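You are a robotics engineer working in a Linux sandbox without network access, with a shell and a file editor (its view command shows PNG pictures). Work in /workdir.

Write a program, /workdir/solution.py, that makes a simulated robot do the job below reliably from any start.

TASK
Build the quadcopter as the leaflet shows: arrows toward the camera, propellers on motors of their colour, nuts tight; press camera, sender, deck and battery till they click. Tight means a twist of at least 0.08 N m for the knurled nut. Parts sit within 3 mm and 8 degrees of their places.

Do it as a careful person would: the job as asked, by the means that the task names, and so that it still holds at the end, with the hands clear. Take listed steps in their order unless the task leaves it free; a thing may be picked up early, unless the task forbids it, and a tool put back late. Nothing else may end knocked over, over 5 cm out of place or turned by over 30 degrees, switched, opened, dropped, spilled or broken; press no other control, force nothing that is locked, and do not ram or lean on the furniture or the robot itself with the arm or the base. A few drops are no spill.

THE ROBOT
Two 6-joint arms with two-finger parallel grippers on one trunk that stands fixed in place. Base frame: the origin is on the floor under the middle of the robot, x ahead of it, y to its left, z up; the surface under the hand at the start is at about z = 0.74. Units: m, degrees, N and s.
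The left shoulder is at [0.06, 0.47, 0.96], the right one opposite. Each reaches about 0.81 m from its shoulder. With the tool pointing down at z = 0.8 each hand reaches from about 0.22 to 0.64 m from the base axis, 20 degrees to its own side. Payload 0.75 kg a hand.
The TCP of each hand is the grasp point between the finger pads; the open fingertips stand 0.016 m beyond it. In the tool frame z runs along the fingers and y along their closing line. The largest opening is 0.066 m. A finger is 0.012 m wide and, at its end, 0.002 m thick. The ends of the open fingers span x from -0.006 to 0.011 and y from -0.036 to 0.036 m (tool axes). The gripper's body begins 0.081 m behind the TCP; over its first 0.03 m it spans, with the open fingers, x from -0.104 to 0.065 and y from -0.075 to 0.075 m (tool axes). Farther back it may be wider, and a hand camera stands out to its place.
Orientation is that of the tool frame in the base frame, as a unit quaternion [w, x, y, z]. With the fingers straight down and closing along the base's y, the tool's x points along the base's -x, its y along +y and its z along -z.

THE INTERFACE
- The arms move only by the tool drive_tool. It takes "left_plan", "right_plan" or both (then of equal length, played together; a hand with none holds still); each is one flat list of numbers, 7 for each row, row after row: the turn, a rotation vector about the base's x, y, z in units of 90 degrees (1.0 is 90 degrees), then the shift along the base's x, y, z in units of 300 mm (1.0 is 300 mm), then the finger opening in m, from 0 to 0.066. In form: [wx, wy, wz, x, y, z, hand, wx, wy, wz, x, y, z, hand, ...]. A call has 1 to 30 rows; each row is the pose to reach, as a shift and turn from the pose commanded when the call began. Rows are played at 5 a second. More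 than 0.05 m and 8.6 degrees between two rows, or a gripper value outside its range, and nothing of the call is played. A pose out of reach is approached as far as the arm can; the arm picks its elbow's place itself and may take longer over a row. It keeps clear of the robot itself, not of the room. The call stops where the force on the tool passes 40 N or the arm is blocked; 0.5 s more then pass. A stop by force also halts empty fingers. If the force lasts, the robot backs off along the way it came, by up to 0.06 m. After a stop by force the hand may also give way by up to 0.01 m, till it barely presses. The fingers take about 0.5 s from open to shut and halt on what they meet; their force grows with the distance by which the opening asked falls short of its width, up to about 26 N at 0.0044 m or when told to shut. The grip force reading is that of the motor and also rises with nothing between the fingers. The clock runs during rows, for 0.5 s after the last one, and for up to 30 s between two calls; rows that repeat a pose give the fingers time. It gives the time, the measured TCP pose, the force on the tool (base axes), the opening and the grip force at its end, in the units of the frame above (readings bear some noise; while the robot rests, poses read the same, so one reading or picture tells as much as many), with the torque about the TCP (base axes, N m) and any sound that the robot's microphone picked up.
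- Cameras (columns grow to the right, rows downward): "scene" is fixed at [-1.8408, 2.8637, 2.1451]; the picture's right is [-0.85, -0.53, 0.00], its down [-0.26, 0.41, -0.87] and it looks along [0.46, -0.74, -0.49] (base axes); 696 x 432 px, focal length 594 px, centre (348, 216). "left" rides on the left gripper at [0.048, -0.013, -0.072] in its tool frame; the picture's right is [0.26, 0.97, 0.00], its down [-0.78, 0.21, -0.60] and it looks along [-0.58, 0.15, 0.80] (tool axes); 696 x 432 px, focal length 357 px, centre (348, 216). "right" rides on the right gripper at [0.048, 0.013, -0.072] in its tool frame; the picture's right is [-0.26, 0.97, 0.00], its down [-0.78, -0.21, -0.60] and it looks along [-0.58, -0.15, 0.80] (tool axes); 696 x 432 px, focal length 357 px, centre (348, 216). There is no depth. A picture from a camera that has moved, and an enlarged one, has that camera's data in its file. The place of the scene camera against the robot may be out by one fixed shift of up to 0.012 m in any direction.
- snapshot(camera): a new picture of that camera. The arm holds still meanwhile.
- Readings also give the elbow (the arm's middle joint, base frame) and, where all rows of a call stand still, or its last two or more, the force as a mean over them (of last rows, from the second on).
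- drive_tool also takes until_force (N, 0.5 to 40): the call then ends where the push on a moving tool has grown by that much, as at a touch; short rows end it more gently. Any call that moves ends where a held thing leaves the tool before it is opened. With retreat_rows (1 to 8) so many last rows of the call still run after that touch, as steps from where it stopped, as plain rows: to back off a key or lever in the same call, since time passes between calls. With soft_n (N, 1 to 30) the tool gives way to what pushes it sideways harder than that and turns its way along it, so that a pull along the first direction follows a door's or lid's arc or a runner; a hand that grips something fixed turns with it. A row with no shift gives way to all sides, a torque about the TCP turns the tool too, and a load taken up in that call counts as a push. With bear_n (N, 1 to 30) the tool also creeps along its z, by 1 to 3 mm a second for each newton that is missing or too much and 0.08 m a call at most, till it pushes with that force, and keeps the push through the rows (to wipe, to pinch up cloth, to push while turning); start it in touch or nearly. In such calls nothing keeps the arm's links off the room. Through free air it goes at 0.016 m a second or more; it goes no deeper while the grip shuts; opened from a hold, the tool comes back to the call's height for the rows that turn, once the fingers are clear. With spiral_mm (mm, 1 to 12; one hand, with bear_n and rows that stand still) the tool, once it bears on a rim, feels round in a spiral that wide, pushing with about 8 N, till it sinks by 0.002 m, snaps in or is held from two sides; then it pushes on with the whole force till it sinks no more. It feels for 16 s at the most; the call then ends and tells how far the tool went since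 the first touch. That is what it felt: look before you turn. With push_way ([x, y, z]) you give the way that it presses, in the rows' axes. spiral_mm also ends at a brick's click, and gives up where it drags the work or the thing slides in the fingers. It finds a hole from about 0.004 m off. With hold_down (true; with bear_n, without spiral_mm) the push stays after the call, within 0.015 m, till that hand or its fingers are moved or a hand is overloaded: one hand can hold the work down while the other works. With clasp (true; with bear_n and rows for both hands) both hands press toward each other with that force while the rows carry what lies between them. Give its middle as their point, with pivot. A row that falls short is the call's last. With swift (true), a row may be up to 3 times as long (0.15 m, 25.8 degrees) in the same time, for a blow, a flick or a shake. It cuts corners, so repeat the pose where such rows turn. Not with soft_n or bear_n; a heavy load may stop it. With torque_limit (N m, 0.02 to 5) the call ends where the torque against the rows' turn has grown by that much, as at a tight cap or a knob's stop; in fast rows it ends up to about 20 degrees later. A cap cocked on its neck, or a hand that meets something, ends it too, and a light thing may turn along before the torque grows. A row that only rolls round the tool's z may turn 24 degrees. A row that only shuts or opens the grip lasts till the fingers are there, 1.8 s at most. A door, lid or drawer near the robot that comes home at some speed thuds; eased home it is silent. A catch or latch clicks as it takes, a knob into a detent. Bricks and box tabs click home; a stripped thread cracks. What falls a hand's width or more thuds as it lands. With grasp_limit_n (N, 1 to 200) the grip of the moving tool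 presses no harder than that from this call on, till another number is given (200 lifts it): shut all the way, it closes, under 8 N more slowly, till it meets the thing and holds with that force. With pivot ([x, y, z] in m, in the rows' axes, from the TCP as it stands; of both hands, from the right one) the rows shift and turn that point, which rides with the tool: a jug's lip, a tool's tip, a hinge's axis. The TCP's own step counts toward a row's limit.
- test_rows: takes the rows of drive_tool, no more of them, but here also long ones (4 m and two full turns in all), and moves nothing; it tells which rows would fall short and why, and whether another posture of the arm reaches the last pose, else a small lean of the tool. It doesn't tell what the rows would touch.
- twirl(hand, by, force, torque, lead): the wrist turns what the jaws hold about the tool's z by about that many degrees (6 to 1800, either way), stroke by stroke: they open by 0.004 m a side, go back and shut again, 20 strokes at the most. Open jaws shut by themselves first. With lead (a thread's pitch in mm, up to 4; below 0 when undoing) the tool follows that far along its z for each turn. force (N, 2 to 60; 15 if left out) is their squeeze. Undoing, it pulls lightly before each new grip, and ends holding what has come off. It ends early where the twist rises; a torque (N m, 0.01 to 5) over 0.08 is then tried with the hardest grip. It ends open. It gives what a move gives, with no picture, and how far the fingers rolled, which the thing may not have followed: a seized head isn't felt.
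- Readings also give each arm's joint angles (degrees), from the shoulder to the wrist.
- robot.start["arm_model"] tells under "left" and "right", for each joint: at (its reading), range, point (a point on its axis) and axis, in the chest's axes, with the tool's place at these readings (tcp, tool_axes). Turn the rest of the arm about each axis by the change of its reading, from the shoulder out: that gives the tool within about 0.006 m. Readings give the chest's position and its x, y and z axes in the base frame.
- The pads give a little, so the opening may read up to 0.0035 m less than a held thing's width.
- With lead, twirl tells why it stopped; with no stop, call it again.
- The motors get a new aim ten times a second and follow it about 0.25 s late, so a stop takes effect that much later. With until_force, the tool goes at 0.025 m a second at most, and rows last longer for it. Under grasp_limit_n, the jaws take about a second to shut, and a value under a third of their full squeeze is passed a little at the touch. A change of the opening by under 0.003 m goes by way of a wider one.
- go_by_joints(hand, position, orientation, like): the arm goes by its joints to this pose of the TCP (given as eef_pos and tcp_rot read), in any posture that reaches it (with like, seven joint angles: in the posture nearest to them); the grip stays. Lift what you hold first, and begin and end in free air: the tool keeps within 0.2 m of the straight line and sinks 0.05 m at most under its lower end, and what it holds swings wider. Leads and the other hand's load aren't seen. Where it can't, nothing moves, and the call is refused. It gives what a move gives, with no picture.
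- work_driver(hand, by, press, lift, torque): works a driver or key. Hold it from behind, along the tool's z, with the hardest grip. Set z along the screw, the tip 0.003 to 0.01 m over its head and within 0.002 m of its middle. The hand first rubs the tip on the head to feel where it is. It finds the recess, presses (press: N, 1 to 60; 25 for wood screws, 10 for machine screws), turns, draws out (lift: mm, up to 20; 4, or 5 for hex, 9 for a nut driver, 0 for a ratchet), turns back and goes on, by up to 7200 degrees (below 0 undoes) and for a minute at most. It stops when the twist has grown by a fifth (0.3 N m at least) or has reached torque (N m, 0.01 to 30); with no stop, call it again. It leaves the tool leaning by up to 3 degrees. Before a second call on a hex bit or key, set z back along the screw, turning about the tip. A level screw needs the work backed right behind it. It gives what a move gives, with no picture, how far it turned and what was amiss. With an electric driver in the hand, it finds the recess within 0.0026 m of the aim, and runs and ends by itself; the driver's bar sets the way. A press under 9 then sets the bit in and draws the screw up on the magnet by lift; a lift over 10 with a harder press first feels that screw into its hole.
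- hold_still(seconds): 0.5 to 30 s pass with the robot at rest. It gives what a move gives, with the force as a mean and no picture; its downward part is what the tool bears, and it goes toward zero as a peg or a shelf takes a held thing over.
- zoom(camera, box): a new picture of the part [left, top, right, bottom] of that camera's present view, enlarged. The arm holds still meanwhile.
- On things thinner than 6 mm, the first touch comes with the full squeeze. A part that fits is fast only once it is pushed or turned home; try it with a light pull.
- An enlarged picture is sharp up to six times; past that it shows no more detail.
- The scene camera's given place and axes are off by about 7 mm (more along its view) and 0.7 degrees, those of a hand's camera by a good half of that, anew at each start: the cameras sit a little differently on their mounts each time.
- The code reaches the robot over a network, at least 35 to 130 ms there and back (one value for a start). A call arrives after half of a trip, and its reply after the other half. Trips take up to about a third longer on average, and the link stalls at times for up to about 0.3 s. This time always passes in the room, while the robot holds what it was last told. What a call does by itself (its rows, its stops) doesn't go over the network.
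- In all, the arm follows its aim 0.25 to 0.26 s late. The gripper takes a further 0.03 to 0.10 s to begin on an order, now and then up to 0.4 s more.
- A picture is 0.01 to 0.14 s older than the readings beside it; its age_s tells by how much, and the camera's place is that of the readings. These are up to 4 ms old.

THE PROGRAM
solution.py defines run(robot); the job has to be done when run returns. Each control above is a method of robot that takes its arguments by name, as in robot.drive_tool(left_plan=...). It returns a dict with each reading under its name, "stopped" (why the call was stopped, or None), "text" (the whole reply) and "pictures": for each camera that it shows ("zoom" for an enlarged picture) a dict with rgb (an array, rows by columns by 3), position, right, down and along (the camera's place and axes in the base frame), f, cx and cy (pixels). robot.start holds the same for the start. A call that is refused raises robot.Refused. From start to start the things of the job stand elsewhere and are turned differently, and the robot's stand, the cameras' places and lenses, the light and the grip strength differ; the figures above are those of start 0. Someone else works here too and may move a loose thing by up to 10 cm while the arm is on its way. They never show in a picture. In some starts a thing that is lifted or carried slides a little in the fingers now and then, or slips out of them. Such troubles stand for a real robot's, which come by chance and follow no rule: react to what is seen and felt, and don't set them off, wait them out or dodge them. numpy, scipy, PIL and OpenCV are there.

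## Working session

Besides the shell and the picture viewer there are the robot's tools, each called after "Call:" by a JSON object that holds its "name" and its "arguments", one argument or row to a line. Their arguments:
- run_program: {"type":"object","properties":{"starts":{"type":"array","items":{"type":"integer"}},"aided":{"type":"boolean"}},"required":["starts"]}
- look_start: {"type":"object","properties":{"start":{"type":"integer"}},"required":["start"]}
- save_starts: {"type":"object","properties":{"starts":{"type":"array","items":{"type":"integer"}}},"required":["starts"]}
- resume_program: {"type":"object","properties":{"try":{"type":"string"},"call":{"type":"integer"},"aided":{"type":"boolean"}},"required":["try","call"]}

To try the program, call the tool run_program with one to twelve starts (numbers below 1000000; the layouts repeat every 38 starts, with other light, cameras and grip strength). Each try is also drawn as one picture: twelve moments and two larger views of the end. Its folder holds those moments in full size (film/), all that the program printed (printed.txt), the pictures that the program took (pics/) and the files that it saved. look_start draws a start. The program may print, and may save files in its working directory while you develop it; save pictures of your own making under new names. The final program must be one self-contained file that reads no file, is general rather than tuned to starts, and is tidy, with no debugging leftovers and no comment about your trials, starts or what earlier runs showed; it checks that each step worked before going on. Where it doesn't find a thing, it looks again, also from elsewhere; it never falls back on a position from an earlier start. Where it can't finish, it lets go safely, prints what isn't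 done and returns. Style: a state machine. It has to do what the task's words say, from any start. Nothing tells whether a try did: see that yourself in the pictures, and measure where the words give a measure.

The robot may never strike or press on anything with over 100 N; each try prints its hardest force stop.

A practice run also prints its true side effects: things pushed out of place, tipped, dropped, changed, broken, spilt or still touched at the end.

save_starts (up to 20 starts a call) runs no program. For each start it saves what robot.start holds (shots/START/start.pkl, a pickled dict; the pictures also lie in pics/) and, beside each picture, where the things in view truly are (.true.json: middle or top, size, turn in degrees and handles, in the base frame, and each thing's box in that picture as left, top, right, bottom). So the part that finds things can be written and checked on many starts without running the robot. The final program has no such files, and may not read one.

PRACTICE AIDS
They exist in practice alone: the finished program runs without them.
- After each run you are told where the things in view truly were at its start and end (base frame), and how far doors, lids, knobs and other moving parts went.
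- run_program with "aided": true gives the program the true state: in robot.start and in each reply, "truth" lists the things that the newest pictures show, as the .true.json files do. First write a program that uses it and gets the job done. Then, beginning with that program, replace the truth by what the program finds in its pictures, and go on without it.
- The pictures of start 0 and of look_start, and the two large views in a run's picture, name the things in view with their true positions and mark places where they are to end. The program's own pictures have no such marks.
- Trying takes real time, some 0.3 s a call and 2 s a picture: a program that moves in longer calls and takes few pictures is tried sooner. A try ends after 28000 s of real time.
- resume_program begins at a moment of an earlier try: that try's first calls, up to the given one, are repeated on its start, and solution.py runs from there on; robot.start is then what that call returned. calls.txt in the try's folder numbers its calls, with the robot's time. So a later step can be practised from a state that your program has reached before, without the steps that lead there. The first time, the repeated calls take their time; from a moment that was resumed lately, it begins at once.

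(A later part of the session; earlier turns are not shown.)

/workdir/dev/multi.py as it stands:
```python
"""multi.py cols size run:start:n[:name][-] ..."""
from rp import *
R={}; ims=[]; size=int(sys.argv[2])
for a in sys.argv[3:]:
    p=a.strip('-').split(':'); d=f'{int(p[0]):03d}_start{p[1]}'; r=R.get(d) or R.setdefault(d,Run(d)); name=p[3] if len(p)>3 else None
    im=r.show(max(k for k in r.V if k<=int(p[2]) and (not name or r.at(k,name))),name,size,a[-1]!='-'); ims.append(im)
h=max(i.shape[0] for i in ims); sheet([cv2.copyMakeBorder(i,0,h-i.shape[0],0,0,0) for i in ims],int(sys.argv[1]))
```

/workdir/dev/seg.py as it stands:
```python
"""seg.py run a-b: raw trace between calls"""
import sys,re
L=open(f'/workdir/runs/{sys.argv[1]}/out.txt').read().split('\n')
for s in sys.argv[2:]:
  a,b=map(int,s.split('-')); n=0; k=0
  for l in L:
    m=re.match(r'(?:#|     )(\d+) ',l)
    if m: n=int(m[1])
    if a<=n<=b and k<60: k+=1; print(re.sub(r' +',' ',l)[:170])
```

Call:
{"name": "run_program", "arguments": {
  "starts": [202,1011,1066,1063,1017,1080,1048,1018,1070,1034,1079],
  "aided": true
}}

```text
start 202: the program ran to its end; ended at 1363 s after 1139 calls; force stops 0; side effects: none; picture: runs/040_start202/film.png
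truly, at the start (base frame, m): quadcopter frame middle [0.475, -0.06, 0.763], turned -90.0 degrees; red power board middle [0.36, 0.165, 0.754], turned 0.0 degrees; orange stack spacer middle [0.43, 0.165, 0.753], turned -90.0 degrees; blue flight board middle [0.5, 0.165, 0.754], turned -90.0 degrees; purple standoff middle [0.277, 0.387, 0.754], turned -163.0 degrees; purple standoff middle [0.607, 0.094, 0.754], turned 172.0 degrees; purple standoff middle [0.423, 0.355, 0.758], turned -56.0 degrees; blue propeller middle [0.349, -0.404, 0.756], turned -85.0 degrees; green propeller middle [0.481, -0.406, 0.756], turned -96.0 degrees; blue propeller middle [0.547, -0.406, 0.756], turned -87.0 degrees; green propeller middle [0.415, -0.405, 0.756], turned -98.0 degrees; white flight camera middle [0.539, 0.071, 0.75], turned -147.0 degrees; silver video sender middle [0.349, 0.077, 0.762], turned 2.0 degrees; top deck middle [0.391, 0.433, 0.746], turned -117.0 degrees; yellow flight battery middle [0.562, 0.252, 0.759], turned -52.0 degrees; knurled nut middle [0.637, -0.43, 0.746], turned 59.0 degrees
truly, at the end (base frame, m): quadcopter frame middle [0.37, -0.007, 0.763], turned -93.0 degrees; red power board middle [0.37, -0.007, 0.754], turned -93.0 degrees; orange stack spacer middle [0.37, -0.007, 0.759], turned 177.0 degrees; blue flight board middle [0.37, -0.007, 0.765], turned -93.0 degrees; purple standoff middle [0.417, 0.008, 0.765], turned 82.0 degrees; purple standoff middle [0.415, -0.026, 0.765], turned -160.0 degrees; purple standoff middle [0.325, 0.012, 0.765], turned -153.0 degrees; blue propeller middle [0.448, -0.092, 0.774], turned -93.0 degrees; green propeller middle [0.456, 0.071, 0.774], turned 87.0 degrees; blue propeller middle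 [0.292, 0.079, 0.774], turned -93.0 degrees; green propeller middle [0.285, -0.085, 0.774], turned -93.0 degrees; white flight camera middle [0.301, -0.004, 0.761], turned -92.0 degrees; silver video sender middle [0.434, -0.01, 0.773], turned -95.0 degrees; top deck middle [0.37, -0.007, 0.785], turned -93.0 degrees; yellow flight battery middle [0.37, -0.007, 0.797], turned -93.0 degrees; knurled nut middle [0.284, -0.085, 0.784], turned 123.0 degrees
left 0 3092s cpu 285

start 1011: the program ran to its end; ended at 1252 s after 1048 calls; force stops 0; side effects: none; picture: runs/040_start1011/film.png
truly, at the start (base frame, m): quadcopter frame middle [0.418, -0.026, 0.763], turned -89.0 degrees; red power board middle [0.35, 0.22, 0.754], turned -2.0 degrees; orange stack spacer middle [0.42, 0.217, 0.753], turned -92.0 degrees; blue flight board middle [0.49, 0.215, 0.754], turned -92.0 degrees; purple standoff middle [0.315, 0.309, 0.758], turned 35.0 degrees; purple standoff middle [0.412, 0.106, 0.754], turned -134.0 degrees; purple standoff middle [0.578, 0.241, 0.758], turned -153.0 degrees; blue propeller middle [0.349, -0.326, 0.756], turned -87.0 degrees; green propeller middle [0.481, -0.333, 0.756], turned -98.0 degrees; blue propeller middle [0.547, -0.337, 0.756], turned -89.0 degrees; green propeller middle [0.415, -0.33, 0.756], turned -100.0 degrees; white flight camera middle [0.544, 0.208, 0.754], turned -154.0 degrees; top deck middle [0.506, 0.359, 0.757], turned -92.0 degrees; yellow flight battery middle [0.513, 0.284, 0.759], turned -92.0 degrees; knurled nut middle [0.637, -0.376, 0.746], turned 154.0 degrees; knurled nut middle [0.603, -0.074, 0.746], turned -82.0 degrees
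truly, at the end (base frame, m): quadcopter frame middle [0.365, -0.002, 0.763], turned -89.0 degrees; red power board middle [0.365, -0.002, 0.754], turned -89.0 degrees; orange stack spacer middle [0.365, -0.001, 0.759], turned -180.0 degrees; blue flight board middle [0.365, -0.001, 0.765], turned -89.0 degrees; purple standoff middle [0.411, 0.016, 0.765], turned 21.0 degrees; purple standoff middle [0.319, 0.015, 0.765], turned -142.0 degrees; purple standoff middle [0.411, -0.018, 0.765], turned 8.0 degrees; blue propeller middle [0.448, -0.082, 0.774], turned -87.0 degrees; green propeller middle [0.446, 0.081, 0.774], turned 90.0 degrees; blue propeller middle [0.282, 0.08, 0.774], turned -90.0 degrees; green propeller middle [0.284, -0.084, 0.774], turned -89.0 degrees; white flight camera middle [0.296, -0.002, 0.761], turned -90.0 degrees; silver video sender middle [0.429, -0.001, 0.773], turned -90.0 degrees; top deck middle [0.365, -0.002, 0.785], turned -89.0 degrees; yellow flight battery middle [0.365, -0.002, 0.797], turned -90.0 degrees; knurled nut middle [0.284, -0.084, 0.784], turned -142.0 degrees
left 0 2705s cpu 111

start 1066: the program ran to its end; ended at 1214 s after 1071 calls; force stops 0; side effects: none; picture: runs/040_start1066/film.png
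truly, at the start (base frame, m): quadcopter frame middle [0.478, -0.093, 0.763], turned -90.0 degrees; red power board middle [0.353, 0.14, 0.754], turned -3.0 degrees; orange stack spacer middle [0.423, 0.137, 0.753], turned -93.0 degrees; blue flight board middle [0.493, 0.133, 0.754], turned -93.0 degrees; purple standoff middle [0.382, 0.087, 0.758], turned 64.0 degrees; purple standoff middle [0.394, 0.322, 0.758], turned 30.0 degrees; purple standoff middle [0.322, 0.26, 0.758], turned 135.0 degrees; blue propeller middle [0.355, -0.463, 0.756], turned -84.0 degrees; green propeller middle [0.487, -0.464, 0.756], turned -95.0 degrees; blue propeller middle [0.553, -0.464, 0.756], turned -86.0 degrees; green propeller middle [0.421, -0.463, 0.756], turned -97.0 degrees; top deck middle [0.51, 0.278, 0.757], turned -93.0 degrees; yellow flight battery middle [0.566, 0.151, 0.759], turned -179.0 degrees; knurled nut middle [0.627, -0.407, 0.746], turned 86.0 degrees; knurled nut middle [0.61, 0.011, 0.746], turned -45.0 degrees; grey electronics tray middle [0.451, 0.205, 0.747], turned -93.0 degrees
truly, at the end (base frame, m): quadcopter frame middle [0.372, -0.045, 0.763], turned -3.0 degrees; red power board middle [0.372, -0.045, 0.754], turned -3.0 degrees; orange stack spacer middle [0.373, -0.046, 0.759], turned -3.0 degrees; blue flight board middle [0.372, -0.046, 0.765], turned -3.0 degrees; purple standoff middle [0.353, -0.09, 0.765], turned 82.0 degrees; purple standoff middle [0.358, 0.001, 0.765], turned -171.0 degrees; blue propeller middle [0.286, -0.123, 0.774], turned 177.0 degrees; green propeller middle [0.295, 0.041, 0.774], turned 177.0 degrees; blue propeller middle [0.459, 0.032, 0.774], turned 177.0 degrees; green propeller middle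 [0.45, -0.132, 0.774], turned -3.0 degrees; white flight camera middle [0.369, -0.114, 0.761], turned -3.0 degrees; silver video sender middle [0.376, 0.018, 0.773], turned 178.0 degrees; top deck middle [0.372, -0.045, 0.785], turned -3.0 degrees; yellow flight battery middle [0.372, -0.045, 0.797], turned 177.0 degrees; knurled nut middle [0.45, -0.132, 0.784], turned -52.0 degrees; knurled nut middle [0.286, -0.123, 0.784], turned 126.0 degrees
left 0 2770s cpu 146

start 1063: the program ran to its end; ended at 846 s after 619 calls; force stops 0; side effects: none; picture: runs/040_start1063/film.png
truly, at the start (base frame, m): quadcopter frame middle [0.442, -0.066, 0.763], turned -45.0 degrees; red power board middle [0.36, 0.165, 0.754], turned 0.0 degrees; orange stack spacer middle [0.43, 0.165, 0.753], turned -90.0 degrees; blue flight board middle [0.5, 0.165, 0.754], turned -90.0 degrees; purple standoff middle [0.423, 0.286, 0.758], turned -5.0 degrees; purple standoff middle [0.57, 0.099, 0.754], turned -39.0 degrees; purple standoff middle [0.461, 0.262, 0.758], turned 139.0 degrees; blue propeller middle [0.351, -0.393, 0.756], turned -85.0 degrees; green propeller middle [0.483, -0.395, 0.756], turned -96.0 degrees; blue propeller middle [0.549, -0.396, 0.756], turned -87.0 degrees; green propeller middle [0.417, -0.394, 0.756], turned -98.0 degrees; top deck middle [0.51, 0.31, 0.757], turned -90.0 degrees; yellow flight battery middle [0.52, 0.235, 0.759], turned -90.0 degrees; knurled nut middle [0.612, -0.204, 0.746], turned -95.0 degrees; knurled nut middle [0.42, -0.486, 0.75], turned 66.0 degrees; knurled nut middle [0.341, -0.275, 0.75], turned -158.0 degrees
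truly, at the end (base frame, m): quadcopter frame middle [0.389, -0.039, 0.763], turned 38.0 degrees; red power board middle [0.475, 0.026, 0.743], turned 62.0 degrees; orange stack spacer middle [0.389, -0.039, 0.753], turned 128.0 degrees; purple standoff middle [0.275, 0.157, 0.754], turned -143.0 degrees; blue propeller middle [0.354, -0.398, 0.756], turned -85.0 degrees; green propeller middle [0.486, -0.399, 0.756], turned -96.0 degrees; blue propeller middle [0.552, -0.4, 0.756], turned -86.0 degrees; green propeller middle [0.421, -0.399, 0.756], turned -98.0 degrees; white flight camera middle [0.291, 0.119, 0.75], turned 19.0 degrees; top deck middle [0.51, 0.311, 0.757], turned -90.0 degrees; yellow flight battery middle [0.519, 0.236, 0.759], turned -90.0 degrees; knurled nut middle [0.424, -0.49, 0.75], turned 66.0 degrees; knurled nut middle [0.344, -0.279, 0.75], turned -158.0 degrees; knurled nut middle [0.382, -0.264, 0.75], turned 136.0 degrees; grey propeller tray middle [0.453, -0.374, 0.749], turned -91.0 degrees; grey electronics tray middle [0.454, 0.236, 0.747], turned -90.0 degrees
left 18 1577s cpu 173

start 1017: the program ran to its end; ended at 1185 s after 1019 calls; force stops 0; side effects: none; picture: runs/040_start1017/film.png
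truly, at the start (base frame, m): quadcopter frame middle [0.464, 0.02, 0.763], turned 99.0 degrees; red power board middle [0.367, 0.219, 0.754], turned -2.0 degrees; orange stack spacer middle [0.437, 0.216, 0.753], turned -92.0 degrees; blue flight board middle [0.507, 0.213, 0.754], turned -92.0 degrees; purple standoff middle [0.267, 0.217, 0.754], turned 52.0 degrees; purple standoff middle [0.389, 0.449, 0.754], turned -59.0 degrees; blue propeller middle [0.362, -0.286, 0.756], turned -85.0 degrees; green propeller middle [0.494, -0.287, 0.756], turned -96.0 degrees; blue propeller middle [0.56, -0.288, 0.756], turned -87.0 degrees; green propeller middle [0.428, -0.287, 0.756], turned -98.0 degrees; white flight camera middle [0.303, -0.001, 0.75], turned -145.0 degrees; silver video sender middle [0.38, 0.402, 0.766], turned 54.0 degrees; top deck middle [0.523, 0.358, 0.757], turned -92.0 degrees; yellow flight battery middle [0.618, -0.012, 0.755], turned 0.0 degrees; knurled nut middle [0.607, -0.08, 0.746], turned -121.0 degrees; knurled nut middle [0.525, -0.163, 0.75], turned -87.0 degrees
truly, at the end (base frame, m): quadcopter frame middle [0.352, -0.018, 0.763], turned -1.0 degrees; red power board middle [0.353, -0.018, 0.754], turned -1.0 degrees; orange stack spacer middle [0.353, -0.019, 0.759], turned -91.0 degrees; blue flight board middle [0.353, -0.018, 0.765], turned -1.0 degrees; purple standoff middle [0.368, -0.065, 0.765], turned -172.0 degrees; purple standoff middle [0.334, -0.064, 0.765], turned 96.0 degrees; purple standoff middle [0.337, 0.028, 0.765], turned -38.0 degrees; blue propeller middle [0.269, -0.098, 0.774], turned 179.0 degrees; green propeller middle [0.273, 0.066, 0.774], turned 178.0 degrees; blue propeller middle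 [0.437, 0.062, 0.774], turned -2.0 degrees; white flight camera middle [0.351, -0.087, 0.761], turned -1.0 degrees; silver video sender middle [0.354, 0.046, 0.773], turned 178.0 degrees; top deck middle [0.352, -0.018, 0.785], turned 179.0 degrees; yellow flight battery middle [0.352, -0.018, 0.797], turned -1.0 degrees; knurled nut middle [0.436, 0.062, 0.784], turned -96.0 degrees; knurled nut middle [0.268, -0.098, 0.784], turned 92.0 degrees
left 0 2682s cpu 116

start 1080: the program ran to its end; ended at 1321 s after 1151 calls; force stops 0; side effects: none; picture: runs/040_start1080/film.png
truly, at the start (base frame, m): quadcopter frame middle [0.545, -0.045, 0.763], turned -60.0 degrees; red power board middle [0.41, 0.165, 0.754], turned 0.0 degrees; orange stack spacer middle [0.48, 0.165, 0.753], turned -90.0 degrees; blue flight board middle [0.55, 0.165, 0.754], turned -90.0 degrees; purple standoff middle [0.449, 0.311, 0.758], turned 149.0 degrees; purple standoff middle [0.418, 0.205, 0.758], turned 164.0 degrees; purple standoff middle [0.565, 0.269, 0.758], turned 13.0 degrees; blue propeller middle [0.406, -0.38, 0.756], turned -84.0 degrees; green propeller middle [0.538, -0.38, 0.756], turned -95.0 degrees; blue propeller middle [0.604, -0.38, 0.756], turned -86.0 degrees; white flight camera middle [0.575, 0.342, 0.754], turned 116.0 degrees; silver video sender middle [0.679, 0.155, 0.762], turned -86.0 degrees; top deck middle [0.486, 0.412, 0.746], turned -85.0 degrees; yellow flight battery middle [0.345, 0.075, 0.755], turned -110.0 degrees; knurled nut middle [0.37, -0.104, 0.746], turned 121.0 degrees; knurled nut middle [0.716, -0.436, 0.746], turned -98.0 degrees
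truly, at the end (base frame, m): quadcopter frame middle [0.422, -0.118, 0.763], turned 178.0 degrees; red power board middle [0.423, -0.118, 0.754], turned 178.0 degrees; orange stack spacer middle [0.423, -0.118, 0.759], turned -2.0 degrees; blue flight board middle [0.422, -0.118, 0.765], turned 178.0 degrees; purple standoff middle [0.441, -0.073, 0.765], turned 70.0 degrees; purple standoff middle [0.407, -0.072, 0.765], turned 74.0 degrees; purple standoff middle [0.404, -0.163, 0.765], turned 19.0 degrees; purple standoff middle [0.438, -0.164, 0.765], turned -38.0 degrees; blue propeller middle [0.338, -0.197, 0.774], turned 179.0 degrees; green propeller middle [0.502, -0.202, 0.774], turned -1.0 degrees; blue propeller middle [0.507, -0.039, 0.774], turned -1.0 degrees; green propeller middle [0.343, -0.033, 0.774], turned -1.0 degrees; white flight camera middle [0.424, -0.049, 0.761], turned 178.0 degrees; silver video sender middle [0.42, -0.182, 0.773], turned -2.0 degrees; top deck middle [0.422, -0.118, 0.785], turned 178.0 degrees; yellow flight battery middle [0.422, -0.118, 0.797], turned 178.0 degrees
left 0 2964s cpu 129

start 1048: the program ran to its end; ended at 1284 s after 1097 calls; force stops 0; side effects: none; picture: runs/040_start1048/film.png
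truly, at the start (base frame, m): quadcopter frame middle [0.465, -0.09, 0.763], turned -82.0 degrees; red power board middle [0.36, 0.165, 0.754], turned 0.0 degrees; orange stack spacer middle [0.43, 0.165, 0.753], turned -90.0 degrees; blue flight board middle [0.5, 0.165, 0.754], turned -90.0 degrees; purple standoff middle [0.389, 0.259, 0.758], turned -95.0 degrees; purple standoff middle [0.538, 0.194, 0.758], turned -106.0 degrees; purple standoff middle [0.359, 0.078, 0.754], turned -2.0 degrees; blue propeller middle [0.356, -0.38, 0.756], turned -84.0 degrees; green propeller middle [0.488, -0.38, 0.756], turned -95.0 degrees; blue propeller middle [0.554, -0.38, 0.756], turned -86.0 degrees; green propeller middle [0.422, -0.38, 0.756], turned -97.0 degrees; white flight camera middle [0.303, -0.082, 0.75], turned -94.0 degrees; silver video sender middle [0.603, 0.025, 0.762], turned -95.0 degrees; top deck middle [0.511, 0.336, 0.755], turned -85.0 degrees; yellow flight battery middle [0.518, 0.081, 0.755], turned 91.0 degrees; knurled nut middle [0.616, -0.391, 0.746], turned 147.0 degrees
truly, at the end (base frame, m): quadcopter frame middle [0.355, -0.013, 0.763], turned -95.0 degrees; red power board middle [0.355, -0.013, 0.754], turned -95.0 degrees; orange stack spacer middle [0.355, -0.013, 0.759], turned 175.0 degrees; blue flight board middle [0.355, -0.013, 0.765], turned -95.0 degrees; purple standoff middle [0.4, -0.033, 0.765], turned -50.0 degrees; purple standoff middle [0.311, 0.009, 0.765], turned -177.0 degrees; purple standoff middle [0.403, 0.0, 0.765], turned -3.0 degrees; blue propeller middle [0.429, -0.101, 0.774], turned -95.0 degrees; green propeller middle [0.444, 0.061, 0.774], turned 85.0 degrees; blue propeller middle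 [0.281, 0.076, 0.774], turned -95.0 degrees; green propeller middle [0.266, -0.086, 0.774], turned -94.0 degrees; white flight camera middle [0.286, -0.006, 0.761], turned -95.0 degrees; silver video sender middle [0.419, -0.018, 0.773], turned 85.0 degrees; top deck middle [0.355, -0.013, 0.785], turned -95.0 degrees; yellow flight battery middle [0.355, -0.013, 0.797], turned 85.0 degrees; knurled nut middle [0.266, -0.087, 0.784], turned -153.0 degrees
left 0 2716s cpu 125

start 1018: the program ran to its end; ended at 1150 s after 1074 calls; force stops 0; side effects: none; picture: runs/040_start1018/film.png
truly, at the start (base frame, m): quadcopter frame middle [0.508, 0.051, 0.763], turned 80.0 degrees; red power board middle [0.36, 0.265, 0.754], turned 0.0 degrees; orange stack spacer middle [0.43, 0.265, 0.753], turned -90.0 degrees; blue flight board middle [0.5, 0.265, 0.754], turned -90.0 degrees; purple standoff middle [0.578, 0.482, 0.754], turned -62.0 degrees; blue propeller middle [0.385, -0.298, 0.756], turned -84.0 degrees; green propeller middle [0.517, -0.298, 0.756], turned -95.0 degrees; blue propeller middle [0.583, -0.299, 0.756], turned -86.0 degrees; green propeller middle [0.451, -0.298, 0.756], turned -97.0 degrees; white flight camera middle [0.432, 0.346, 0.754], turned -25.0 degrees; silver video sender middle [0.442, 0.484, 0.762], turned 37.0 degrees; top deck middle [0.51, 0.41, 0.757], turned -90.0 degrees; yellow flight battery middle [0.573, 0.3, 0.759], turned 162.0 degrees; knurled nut middle [0.356, -0.009, 0.746], turned 151.0 degrees; knurled nut middle [0.28, -0.305, 0.746], turned -90.0 degrees; knurled nut middle [0.295, -0.22, 0.746], turned -136.0 degrees
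truly, at the end (base frame, m): quadcopter frame middle [0.389, 0.079, 0.763], turned -1.0 degrees; red power board middle [0.389, 0.078, 0.754], turned -1.0 degrees; orange stack spacer middle [0.389, 0.079, 0.759], turned -91.0 degrees; blue flight board middle [0.389, 0.079, 0.765], turned -1.0 degrees; purple standoff middle [0.373, 0.126, 0.765], turned 96.0 degrees; purple standoff middle [0.407, 0.124, 0.765], turned 44.0 degrees; purple standoff middle [0.405, 0.033, 0.765], turned -137.0 degrees; purple standoff middle [0.371, 0.033, 0.765], turned 107.0 degrees; blue propeller middle [0.385, -0.298, 0.756], turned -84.0 degrees; green propeller middle [0.517, -0.298, 0.756], turned -95.0 degrees; blue propeller middle [0.583, -0.299, 0.756], turned -86.0 degrees; green propeller middle [0.451, -0.298, 0.756], turned -97.0 degrees; white flight camera middle [0.387, 0.01, 0.761], turned -2.0 degrees; silver video sender middle [0.391, 0.143, 0.773], turned -1.0 degrees; top deck middle [0.51, 0.41, 0.757], turned -90.0 degrees; yellow flight battery middle [0.573, 0.3, 0.759], turned 162.0 degrees
left 11 2251s cpu 163

start 1070: the program ran to its end; ended at 1178 s after 1031 calls; force stops 0; side effects: none; picture: runs/040_start1070/film.png
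truly, at the start (base frame, m): quadcopter frame middle [0.502, 0.06, 0.763], turned -178.0 degrees; red power board middle [0.36, 0.265, 0.754], turned 0.0 degrees; orange stack spacer middle [0.43, 0.265, 0.753], turned -90.0 degrees; blue flight board middle [0.5, 0.265, 0.754], turned -90.0 degrees; purple standoff middle [0.576, 0.276, 0.758], turned -156.0 degrees; purple standoff middle [0.481, 0.336, 0.758], turned -78.0 degrees; blue propeller middle [0.349, -0.292, 0.756], turned -87.0 degrees; green propeller middle [0.481, -0.299, 0.756], turned -98.0 degrees; blue propeller middle [0.547, -0.302, 0.756], turned -89.0 degrees; green propeller middle [0.415, -0.295, 0.756], turned -100.0 degrees; white flight camera middle [0.355, 0.122, 0.75], turned 97.0 degrees; silver video sender middle [0.541, 0.236, 0.766], turned -75.0 degrees; top deck middle [0.389, 0.526, 0.746], turned 91.0 degrees; yellow flight battery middle [0.551, 0.366, 0.759], turned 77.0 degrees; knurled nut middle [0.428, -0.082, 0.746], turned -38.0 degrees; knurled nut middle [0.563, -0.098, 0.746], turned 84.0 degrees
truly, at the end (base frame, m): quadcopter frame middle [0.351, -0.029, 0.763], turned 177.0 degrees; red power board middle [0.351, -0.03, 0.754], turned 177.0 degrees; orange stack spacer middle [0.351, -0.03, 0.759], turned 87.0 degrees; blue flight board middle [0.351, -0.03, 0.765], turned 177.0 degrees; purple standoff middle [0.337, 0.018, 0.765], turned 127.0 degrees; purple standoff middle [0.332, -0.074, 0.765], turned 78.0 degrees; purple standoff middle [0.365, -0.076, 0.765], turned 142.0 degrees; blue propeller middle [0.438, 0.048, 0.774], turned 176.0 degrees; green propeller middle [0.428, -0.116, 0.774], turned 175.0 degrees; blue propeller middle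 [0.264, -0.106, 0.774], turned 177.0 degrees; green propeller middle [0.274, 0.058, 0.774], turned 177.0 degrees; white flight camera middle [0.355, 0.04, 0.761], turned 176.0 degrees; silver video sender middle [0.347, -0.093, 0.773], turned 178.0 degrees; top deck middle [0.351, -0.029, 0.785], turned -3.0 degrees; yellow flight battery middle [0.351, -0.029, 0.797], turned -3.0 degrees; knurled nut middle [0.274, 0.058, 0.784], turned -40.0 degrees
left 0 2643s cpu 109

start 1034: the program ran to its end; ended at 1252 s after 1098 calls; force stops 0; side effects: none; picture: runs/040_start1034/film.png
truly, at the start (base frame, m): quadcopter frame middle [0.516, -0.129, 0.763], turned 99.0 degrees; red power board middle [0.372, 0.116, 0.754], turned 2.0 degrees; orange stack spacer middle [0.442, 0.118, 0.753], turned -88.0 degrees; blue flight board middle [0.512, 0.12, 0.754], turned -88.0 degrees; purple standoff middle [0.277, 0.223, 0.754], turned 155.0 degrees; purple standoff middle [0.361, 0.297, 0.758], turned 30.0 degrees; blue propeller middle [0.383, -0.426, 0.756], turned -82.0 degrees; green propeller middle [0.515, -0.422, 0.756], turned -93.0 degrees; blue propeller middle [0.581, -0.42, 0.756], turned -84.0 degrees; green propeller middle [0.449, -0.424, 0.756], turned -95.0 degrees; top deck middle [0.518, 0.265, 0.757], turned -88.0 degrees; yellow flight battery middle [0.564, 0.191, 0.759], turned 7.0 degrees; knurled nut middle [0.409, 0.01, 0.746], turned -62.0 degrees; knurled nut middle [0.609, -0.301, 0.75], turned 154.0 degrees; knurled nut middle [0.481, -0.334, 0.75], turned -38.0 degrees; grey electronics tray middle [0.465, 0.189, 0.747], turned -88.0 degrees
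truly, at the end (base frame, m): quadcopter frame middle [0.364, -0.053, 0.763], turned -94.0 degrees; red power board middle [0.364, -0.053, 0.754], turned -94.0 degrees; orange stack spacer middle [0.364, -0.054, 0.759], turned 86.0 degrees; blue flight board middle [0.364, -0.054, 0.765], turned -94.0 degrees; purple standoff middle [0.411, -0.039, 0.765], turned -38.0 degrees; purple standoff middle [0.408, -0.073, 0.765], turned -87.0 degrees; purple standoff middle [0.319, -0.033, 0.765], turned -125.0 degrees; blue propeller middle [0.288, 0.034, 0.774], turned -95.0 degrees; green propeller middle [0.452, 0.022, 0.774], turned 85.0 degrees; blue propeller middle [0.439, -0.141, 0.774], turned 85.0 degrees; green propeller middle [0.276, -0.129, 0.774], turned 86.0 degrees; white flight camera middle [0.295, -0.048, 0.761], turned -94.0 degrees; silver video sender middle [0.427, -0.058, 0.773], turned -94.0 degrees; top deck middle [0.364, -0.053, 0.785], turned 86.0 degrees; yellow flight battery middle [0.364, -0.053, 0.797], turned 86.0 degrees; knurled nut middle [0.451, 0.023, 0.784], turned -171.0 degrees
left 0 3196s cpu 174

start 1079: the program ran to its end; ended at 1266 s after 1098 calls; force stops 0; side effects: none; picture: runs/040_start1079/film.png
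truly, at the start (base frame, m): quadcopter frame middle [0.441, -0.031, 0.763], turned -102.0 degrees; red power board middle [0.36, 0.215, 0.754], turned 0.0 degrees; orange stack spacer middle [0.43, 0.215, 0.753], turned -90.0 degrees; blue flight board middle [0.5, 0.215, 0.754], turned -90.0 degrees; purple standoff middle [0.63, 0.247, 0.754], turned -151.0 degrees; purple standoff middle [0.5, 0.141, 0.754], turned -159.0 degrees; purple standoff middle [0.416, 0.308, 0.758], turned 150.0 degrees; purple standoff middle [0.313, 0.398, 0.758], turned -138.0 degrees; green propeller middle [0.479, -0.345, 0.756], turned -94.0 degrees; blue propeller middle [0.545, -0.344, 0.756], turned -85.0 degrees; green propeller middle [0.413, -0.346, 0.756], turned -96.0 degrees; white flight camera middle [0.337, 0.117, 0.75], turned 165.0 degrees; silver video sender middle [0.433, 0.117, 0.762], turned -41.0 degrees; top deck middle [0.51, 0.36, 0.757], turned -90.0 degrees; yellow flight battery middle [0.486, 0.269, 0.759], turned 89.0 degrees; knurled nut middle [0.677, -0.413, 0.746], turned -16.0 degrees
truly, at the end (base frame, m): quadcopter frame middle [0.377, 0.04, 0.763], turned -88.0 degrees; red power board middle [0.377, 0.04, 0.754], turned -88.0 degrees; orange stack spacer middle [0.377, 0.04, 0.759], turned -178.0 degrees; blue flight board middle [0.376, 0.04, 0.765], turned -88.0 degrees; purple standoff middle [0.422, 0.059, 0.765], turned 139.0 degrees; purple standoff middle [0.33, 0.055, 0.765], turned -174.0 degrees; blue propeller middle [0.461, -0.039, 0.774], turned -88.0 degrees; green propeller middle [0.456, 0.125, 0.774], turned 92.0 degrees; blue propeller middle [0.292, 0.119, 0.774], turned -88.0 degrees; green propeller middle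 [0.298, -0.045, 0.774], turned -88.0 degrees; white flight camera middle [0.308, 0.038, 0.761], turned -88.0 degrees; silver video sender middle [0.441, 0.042, 0.773], turned -87.0 degrees; top deck middle [0.377, 0.04, 0.785], turned -88.0 degrees; yellow flight battery middle [0.377, 0.04, 0.797], turned 92.0 degrees; knurled nut middle [0.456, 0.125, 0.784], turned 118.0 degrees; knurled nut middle [0.298, -0.045, 0.784], turned 36.0 degrees
left 0 2802s cpu 129
```

```bash
cd /workdir/dev; python sm.py 40 | cut -c1-170 | awk '{c[$0]++} NR<400' | head -110
```

```text
(no output)
```

```bash
cd /workdir/dev; cat sm.py | head -30; cd ../runs; for s in 202 1011 1066 1017 1080 1048 1070 1034 1079; do echo "== $s"; grep -E "^[A-Z_]+: |^There" 040_start$s/out.txt | cut -c1-100 | uniq -c | head -8; done; for s in 1063 1018; do echo "== $s"; awk '/^#/{n=$1} /^[A-Z_]+: |^There|^MOVE/{print n, substr($0,1,130)}' 040_start$s/out.txt | head -48; done
```

```text
"""sm.py run_dir... [-v]: one line per move; without -v only the unusual ones"""
import sys,re,glob
v='-v' in sys.argv
for a in [x for x in sys.argv[1:] if x[0]!='-']:
  for d in sorted(glob.glob('/workdir/runs/'+a+('' if 'start' in a else '_*'))):
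    L=open(d+'/out.txt').read().split('\n'); out=[]; cur=None; last=None
    def new(t,n):
        global cur
        cur=dict(t=t,n=n,ins=0,notes=[],last='',snap=''); out.append(cur)
    new('begin',0); n=0; t=0
    for l in L:
        m=re.match(r'#(\d+) (\w+) (\d+)s',l)
        if m:
            n=int(m[1]); t=m[3]; last=m[2]
            if m[2] in('screw','check','finish'): new(m[2],n)
            elif m[2] in('search','drag','push') or m[2]=='survey' and n>10: cur['notes'].append(f'{m[2]}#{n}')
        elif l.startswith('MOVE'):
            m=re.match(r'MOVE (.*) (left|right) cost (\S+) tilt (\S+) (\S+) gaps (\S+) (\S+) .* (\w+)$',l)
            new(f'{m[1]} {m[2][0]} {m[8]} t{m[4]}/{m[5]} g{float(m[6]):.0f}/{float(m[7]):.0f}',n)
        elif 'MISFIT' in l: cur['ins']+=1; cur['last']=re.sub(r'\s+',' ',re.search(r'\[.*?\]',l)[0])
        elif l.startswith('   sounds'): cur['snap']=l.split('F')[0][9:].strip()
        elif l.startswith('   NOTE'): cur['last']+=l[7:]
        elif l.startswith('   ') and 'File' not in l or not l: pass
        else: cur['notes'].append(re.sub(r'the |where it was','',l[:80])+f'#{n}')
    print('==',d[14:],f'{n} calls {t}s moves {len(out)}')
    key=lambda c:(c['t'][:8],re.sub(r'[#\d.]+','',str(c['notes']))); prev=[]
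    for c in out:
        prev.append(key(c))
        if c['notes'] and prev.count(key(c))>2: continue
        if v or c['notes'] or c['ins']>13: print(f" #{c['n']} {c['t']}",f"n{c['ins']}" if c['ins'] else '',c['last'],c['snap'],' | '.join(c['notes']))
== 202
      2 PULL: the camera does not click
== 1011
== 1066
== 1017
== 1080
== 1048
== 1070
== 1034
      1 CARRY: the frame slipped out of the fingers
== 1079
      1 APPROACH: the nut is not where it was
== 1063
#75 MOVE frame right cost 5.5 tilt 0 0 gaps 13.0 13.0 from [441.6 -65.9 740. ] to [380. -12. 740.] spot
#97 MOVE power board left cost 0.2 tilt 0 0 gaps 13.0 13.0 from [359.  165.2 749.8] to [380.2 -13.3 750.7] seat
#124 MOVE spacer left cost 0.2 tilt 1 0 gaps 13.0 13.0 from [429.  165.5 751.8] to [379.9 -11.7 757. ] seat
#133 CARRY: the spacer slipped out of the fingers
#144 MOVE frame right cost 10.6 tilt 0 0 gaps 13.0 13.0 from [379.9 -12.  740. ] to [370. -48. 740.] spot
#168 MOVE spacer right cost 0.3 tilt 0 0 gaps 13.0 13.0 from [379.8  19.5 756.6] to [367.9 -49.1 756.1] seat
#168 APPROACH: the spacer is not where it was
#241 MOVE frame right cost 10.7 tilt 0 0 gaps 13.0 13.0 from [368.1 -48.5 740. ] to [400. -36. 740.] spot
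#251 CARRY: something is in the way of the hand
#253 MOVE frame right cost 10.4 tilt 0 0 gaps 0.0 13.0 from [402.3 -35.4 786.7] to [400. -36. 740.] spot
#259 INSPECT: the frame is not where it was
#270 MOVE spacer right cost 0.0 tilt 0 0 gaps 13.0 13.0 from [336.  -48.2 756.1] to [387.7 -38.9 756.6] seat
#270 APPROACH: the spacer is not where it was
#281 MOVE spacer right cost 9.8 tilt 0 40 gaps 8.0 13.0 from [378.5 -11.7 763.5] to [ 376. -308.  744.] spot
#305 MOVE spacer right cost 0.0 tilt 1 0 gaps 13.0 13.0 from [ 377.1 -308.2  743.7] to [387.3 -39.  756.5] seat
#314 CARRY: the spacer slipped out of the fingers
#326 MOVE spacer right cost 3.2 tilt 29 10 gaps 13.0 13.0 from [390.5 -41.6 763.5] to [387.7 -38.8 756.6] seat
#351 INSPECT: the spacer does not sit in its place
#354 There is no way to fit the spacer as things lie.
#482 MOVE spacer right cost 0.2 tilt 1 0 gaps 13.0 13.0 from [387.3 -39.1 754. ] to [388.3 -39.  756.6] seat
#484 There is no way to fit the spacer as things lie.
#546 MOVE spacer left cost 7.3 tilt 47 15 gaps 13.0 13.0 from [499.5 340.4 768.4] to [387.9 -39.  756.6] seat
#547 APPROACH: the spacer is not where it was
== 1018
#75 MOVE frame left cost 9.0 tilt 10 10 gaps 13.0 13.0 from [504.   50.3 740. ] to [390.  72. 740.] spot
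#97 MOVE power board left cost 0.2 tilt 0 0 gaps 13.0 13.0 from [357.6 265.2 751. ] to [390.4  72.2 751.5] seat
#126 MOVE spacer left cost 0.1 tilt 1 0 gaps 13.0 13.0 from [427.8 265.2 751.5] to [390.2  73.  757. ] seat
#156 MOVE flight board left cost 0.2 tilt 1 0 gaps 13.0 13.0 from [498.6 264.3 750.3] to [389.9  72.7 761.7] seat
#194 MOVE camera left cost 0.3 tilt 0 0 gaps 13.0 13.0 from [432.8 351.1 744. ] to [389.4   9.  751.1] seat
#228 MOVE sender left cost 1.5 tilt 5 5 gaps 13.0 13.0 from [441.3 484.4 740. ] to [391.  136.9 751.4] seat
#263 MOVE standoff left cost 0.0 tilt 0 0 gaps 13.0 13.0 from [332.5  55.3 740.1] to [406.1  28.1 751.4] seat
#295 MOVE standoff left cost 0.0 tilt 1 0 gaps 13.0 13.0 from [254.6 159.5 740. ] to [371.5  29.2 751.3] seat
#327 INSPECT: the standoff is not where it was
#399 MOVE standoff left cost 0.1 tilt 1 0 gaps 13.0 13.0 from [328.3 181.9 740.1] to [370.3  29.7 751. ] seat
#415 INSERT: something is in the way of the hand
#429 MOVE standoff left cost 0.3 tilt 2 6 gaps 0.0 13.0 from [372.2  28.7 801.8] to [370.7  29.9 751.5] seat
#432 INSERT: something is in the way of the hand
#452 MOVE standoff left cost 1.0 tilt 8 11 gaps 0.0 13.0 from [371.6  30.2 804.2] to [306.  28. 740.] spot
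#464 MOVE standoff left cost 0.0 tilt 0 0 gaps 13.0 13.0 from [307.1  26.7 739.7] to [405.  121.8 751.1] seat
#498 MOVE standoff left cost 2.5 tilt 15 15 gaps 13.0 13.0 from [576.7 481.  740. ] to [370.2  30.1 750.9] seat
#512 INSERT: something is in the way of the hand
#524 MOVE standoff left cost 6.5 tilt 15 31 gaps 0.0 13.0 from [372.2  30.  804.1] to [334. -28. 740.] spot
#536 MOVE standoff left cost 0.0 tilt 0 0 gaps 13.0 13.0 from [333.2 -27.3 740.6] to [370.1  30.2 751.2] seat
#548 INSERT: something is in the way of the hand
#570 MOVE standoff left cost 0.0 tilt 1 1 gaps 0.0 13.0 from [372.8  28.4 796.5] to [369.7  31.1 751.5] seat
#573 INSERT: something is in the way of the hand
#589 MOVE standoff left cost 0.7 tilt 2 5 gaps 0.0 13.0 from [369.7  31.9 801.1] to [306.  28. 740.] spot
#601 MOVE standoff left cost 0.1 tilt 0 0 gaps 13.0 13.0 from [307.   26.6 739.7] to [369.1  31.2 751.3] seat
#614 INSERT: something is in the way of the hand
#628 MOVE standoff left cost 0.3 tilt 1 5 gaps 0.0 13.0 from [369.5  31.6 802.1] to [368.5  31.7 751.5] seat
#631 INSERT: something is in the way of the hand
#645 MOVE standoff left cost 0.8 tilt 6 9 gaps 0.0 13.0 from [368.6  32.1 802.1] to [306.  42. 740.] spot
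#657 MOVE standoff left cost 0.1 tilt 0 0 gaps 13.0 13.0 from [306.6  42.  739.7] to [367.2  32.8 751.4] seat
#671 INSERT: something is in the way of the hand
#689 MOVE standoff left cost 0.2 tilt 2 4 gaps 0.0 13.0 from [369.1  32.8 802.9] to [367.4  33.2 751.2] seat
#692 INSERT: something is in the way of the hand
#708 MOVE standoff left cost 0.8 tilt 5 8 gaps 0.0 13.0 from [367.7  32.8 806.3] to [306.  42. 740.] spot
#720 MOVE standoff left cost 0.1 tilt 0 0 gaps 13.0 13.0 from [306.7  42.1 739.7] to [369.7 125.6 751.1] seat
#876 MOVE standoff left cost 0.0 tilt 1 0 gaps 13.0 13.0 from [365.6  32.9 773.2] to [366.6  33.3 751. ] seat
#879 GRASP: the fingers shut to 0.0 mm on the standoff
```

```bash
cd /workdir/dev; python seg.py 040_start1018 320-345 | cut -c1-150 | head -24; python multi.py 5 300 40:1018:294:standoff 40:1018:328:standoff 40:1018:328:standoff- 40:1018:332- 40:1018:334- 40:1063:132- 40:1063:137- 40:1063:141- 40:1063:145- 40:1063:153- 40:1063:167- 40:1063:169- 40:1063:242- 40:1063:246- 40:1063:250- 40:1063:255- 40:1063:260- 40:1063:271- 40:1063:282- 40:1063:288-; cat tr.py | head -20; python tr.py 040_start1063 "red power" 90-360 | head -20;  python tr.py 040_start1063 "spacer" 125-360 | head -30
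```

```text
 321 standoff q0.27 s17 [ 0.2 0.2 -0. -0. -0. -0. ]
 321 standoff q0.26 s15 [ 0.2 0.4 -0. -0. 0. -0.3]
 321 frame q0.45 s155 [-0.1 0.2 -0.1 -0.1 0. 0.4]
 MISFIT standoff [-0.5 -0.3 -0.2 0.1 -0.1 -1.3] F [0.1 0.6 1.8] 
 323 standoff q0.26 s16 [ 0.1 0.1 -0. -0. 0. -0. ]
 323 standoff q0.25 s17 [ 0.3 0.4 -0. 0.4 -0.2 -1.4]
 323 frame q0.46 s156 [-0.1 0.2 0. -0.2 -0.1 0.4]
 MISFIT standoff [-0.6 -0.3 -0.2 0.1 -0.1 -0.1] F [ 1.2 -0.5 1.8] 
 sounds F [ 1.2 -0.5 1.8] tq [0.13, 0.06, 0.0]
#324 release 809s
#327 inspect 814s
 328 frame q0.55 s432 [-0.2 0.1 0.1 0.2 0. 0.4]
 328 standoff q0.23 s22 [ 0.4 0. -0.2 1.7 -0.7 0.5]
 328 standoff q0.23 s25 [ 0.8 0. -0.6 1.9 -0.7 -1.1]
INSPECT: the standoff is not where it was
#329 recover 817s
#330 choose 818s
#330 search 818s
 331 frame q0.36 s740 [-0.5 0.4 -0. -0. -0. 0.6]
#338 survey 838s
"""tr.py run name a-b: truth changes of things whose name contains name"""
import sys,numpy as np
from rec import load
L=load('/workdir/runs/'+sys.argv[1]); a,b=map(int,sys.argv[3].split('-')); last={}
shown=0
for e in L[a:b]:
    for x in e['r'].get('truth') or []:
        if sys.argv[2] in x['name']:
            s=np.r_[np.array(x['centre'])*1000,x.get('yaw',0),x.get('tilt',0)]
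            if x['name'] not in last or np.abs(s-last[x['name']]).max()>float((sys.argv+[2])[4]): shown+=1; shown>25 and sys.exit(); print(e["n"],e["tag"],x["name"],s.round(1).tolist()); last[x['name']]=s
90 set_down red power board [360.0, 165.0, 754.0, 0.0, 0.0]
107 grasp red power board [358.0, 166.0, 775.0, 0.0, 1.0]
109 carry red power board [379.0, -10.0, 786.0, -1.0, 1.0]
111 align red power board [383.0, -13.0, 776.0, 0.0, 1.0]
113 insert red power board [381.0, -12.0, 772.0, 0.0, 1.0]
115 insert red power board [381.0, -12.0, 767.0, 0.0, 1.0]
117 insert red power board [381.0, -12.0, 754.0, -1.0, 1.0]
154 grasp red power board [382.0, -13.0, 777.0, 0.0, 1.0]
156 carry red power board [369.0, -48.0, 775.0, 90.0, 0.0]
158 set_down red power board [368.0, -50.0, 769.0, 90.0, 0.0]
159 set_down red power board [370.0, -48.0, 764.0, 90.0, 0.0]
160 set_down red power board [370.0, -47.0, 761.0, 90.0, 1.0]
161 set_down red power board [370.0, -48.0, 755.0, 90.0, 0.0]
249 grasp red power board [369.0, -49.0, 778.0, 90.0, 0.0]
251 carry red power board [404.0, -36.0, 778.0, 11.0, 12.0]
252 recover red power board [404.0, -36.0, 793.0, 10.0, 12.0]
253 carry red power board [403.0, -35.0, 777.0, 11.0, 13.0]
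255 set_down red power board [404.0, -35.0, 777.0, 10.0, 16.0]
257 release red power board [430.0, -15.0, 749.0, 64.0, 18.0]
281 approach red power board [475.0, 26.0, 743.0, 62.0, 0.0]
125 approach orange stack spacer [430.0, 165.0, 753.0, -90.0, 0.0]
131 grasp orange stack spacer [429.0, 166.0, 773.0, -90.0, 0.0]
133 carry orange stack spacer [381.0, 19.0, 758.0, -131.0, 0.0]
153 grasp orange stack spacer [383.0, 22.0, 759.0, -131.0, 0.0]
154 grasp orange stack spacer [382.0, 20.0, 782.0, -131.0, 1.0]
156 carry orange stack spacer [336.0, -48.0, 779.0, -41.0, 0.0]
158 set_down orange stack spacer [335.0, -50.0, 774.0, -41.0, 0.0]
159 set_down orange stack spacer [337.0, -48.0, 768.0, -41.0, 0.0]
160 set_down orange stack spacer [337.0, -48.0, 765.0, -41.0, 1.0]
161 set_down orange stack spacer [337.0, -48.0, 759.0, -41.0, 0.0]
249 grasp orange stack spacer [336.0, -49.0, 782.0, -41.0, 0.0]
251 carry orange stack spacer [380.0, -10.0, 765.0, -55.0, 39.0]
257 release orange stack spacer [379.0, -10.0, 765.0, -60.0, 40.0]
291 grasp orange stack spacer [380.0, -9.0, 808.0, -60.0, 40.0]
293 carry orange stack spacer [377.0, -309.0, 769.0, 120.0, 1.0]
295 set_down orange stack spacer [378.0, -305.0, 764.0, 120.0, 1.0]
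296 set_down orange stack spacer [375.0, -307.0, 757.0, 120.0, 1.0]
297 set_down orange stack spacer [376.0, -307.0, 752.0, 120.0, 1.0]
298 set_down orange stack spacer [377.0, -306.0, 748.0, 120.0, 1.0]
312 grasp orange stack spacer [378.0, -306.0, 768.0, 120.0, 0.0]
314 carry orange stack spacer [391.0, -40.0, 765.0, 128.0, 39.0]
334 grasp orange stack spacer [393.0, -39.0, 792.0, 128.0, 40.0]
336 carry orange stack spacer [390.0, -39.0, 785.0, 128.0, 0.0]
338 align orange stack spacer [391.0, -39.0, 775.0, 127.0, 0.0]
340 insert orange stack spacer [389.0, -39.0, 772.0, 127.0, 1.0]
```

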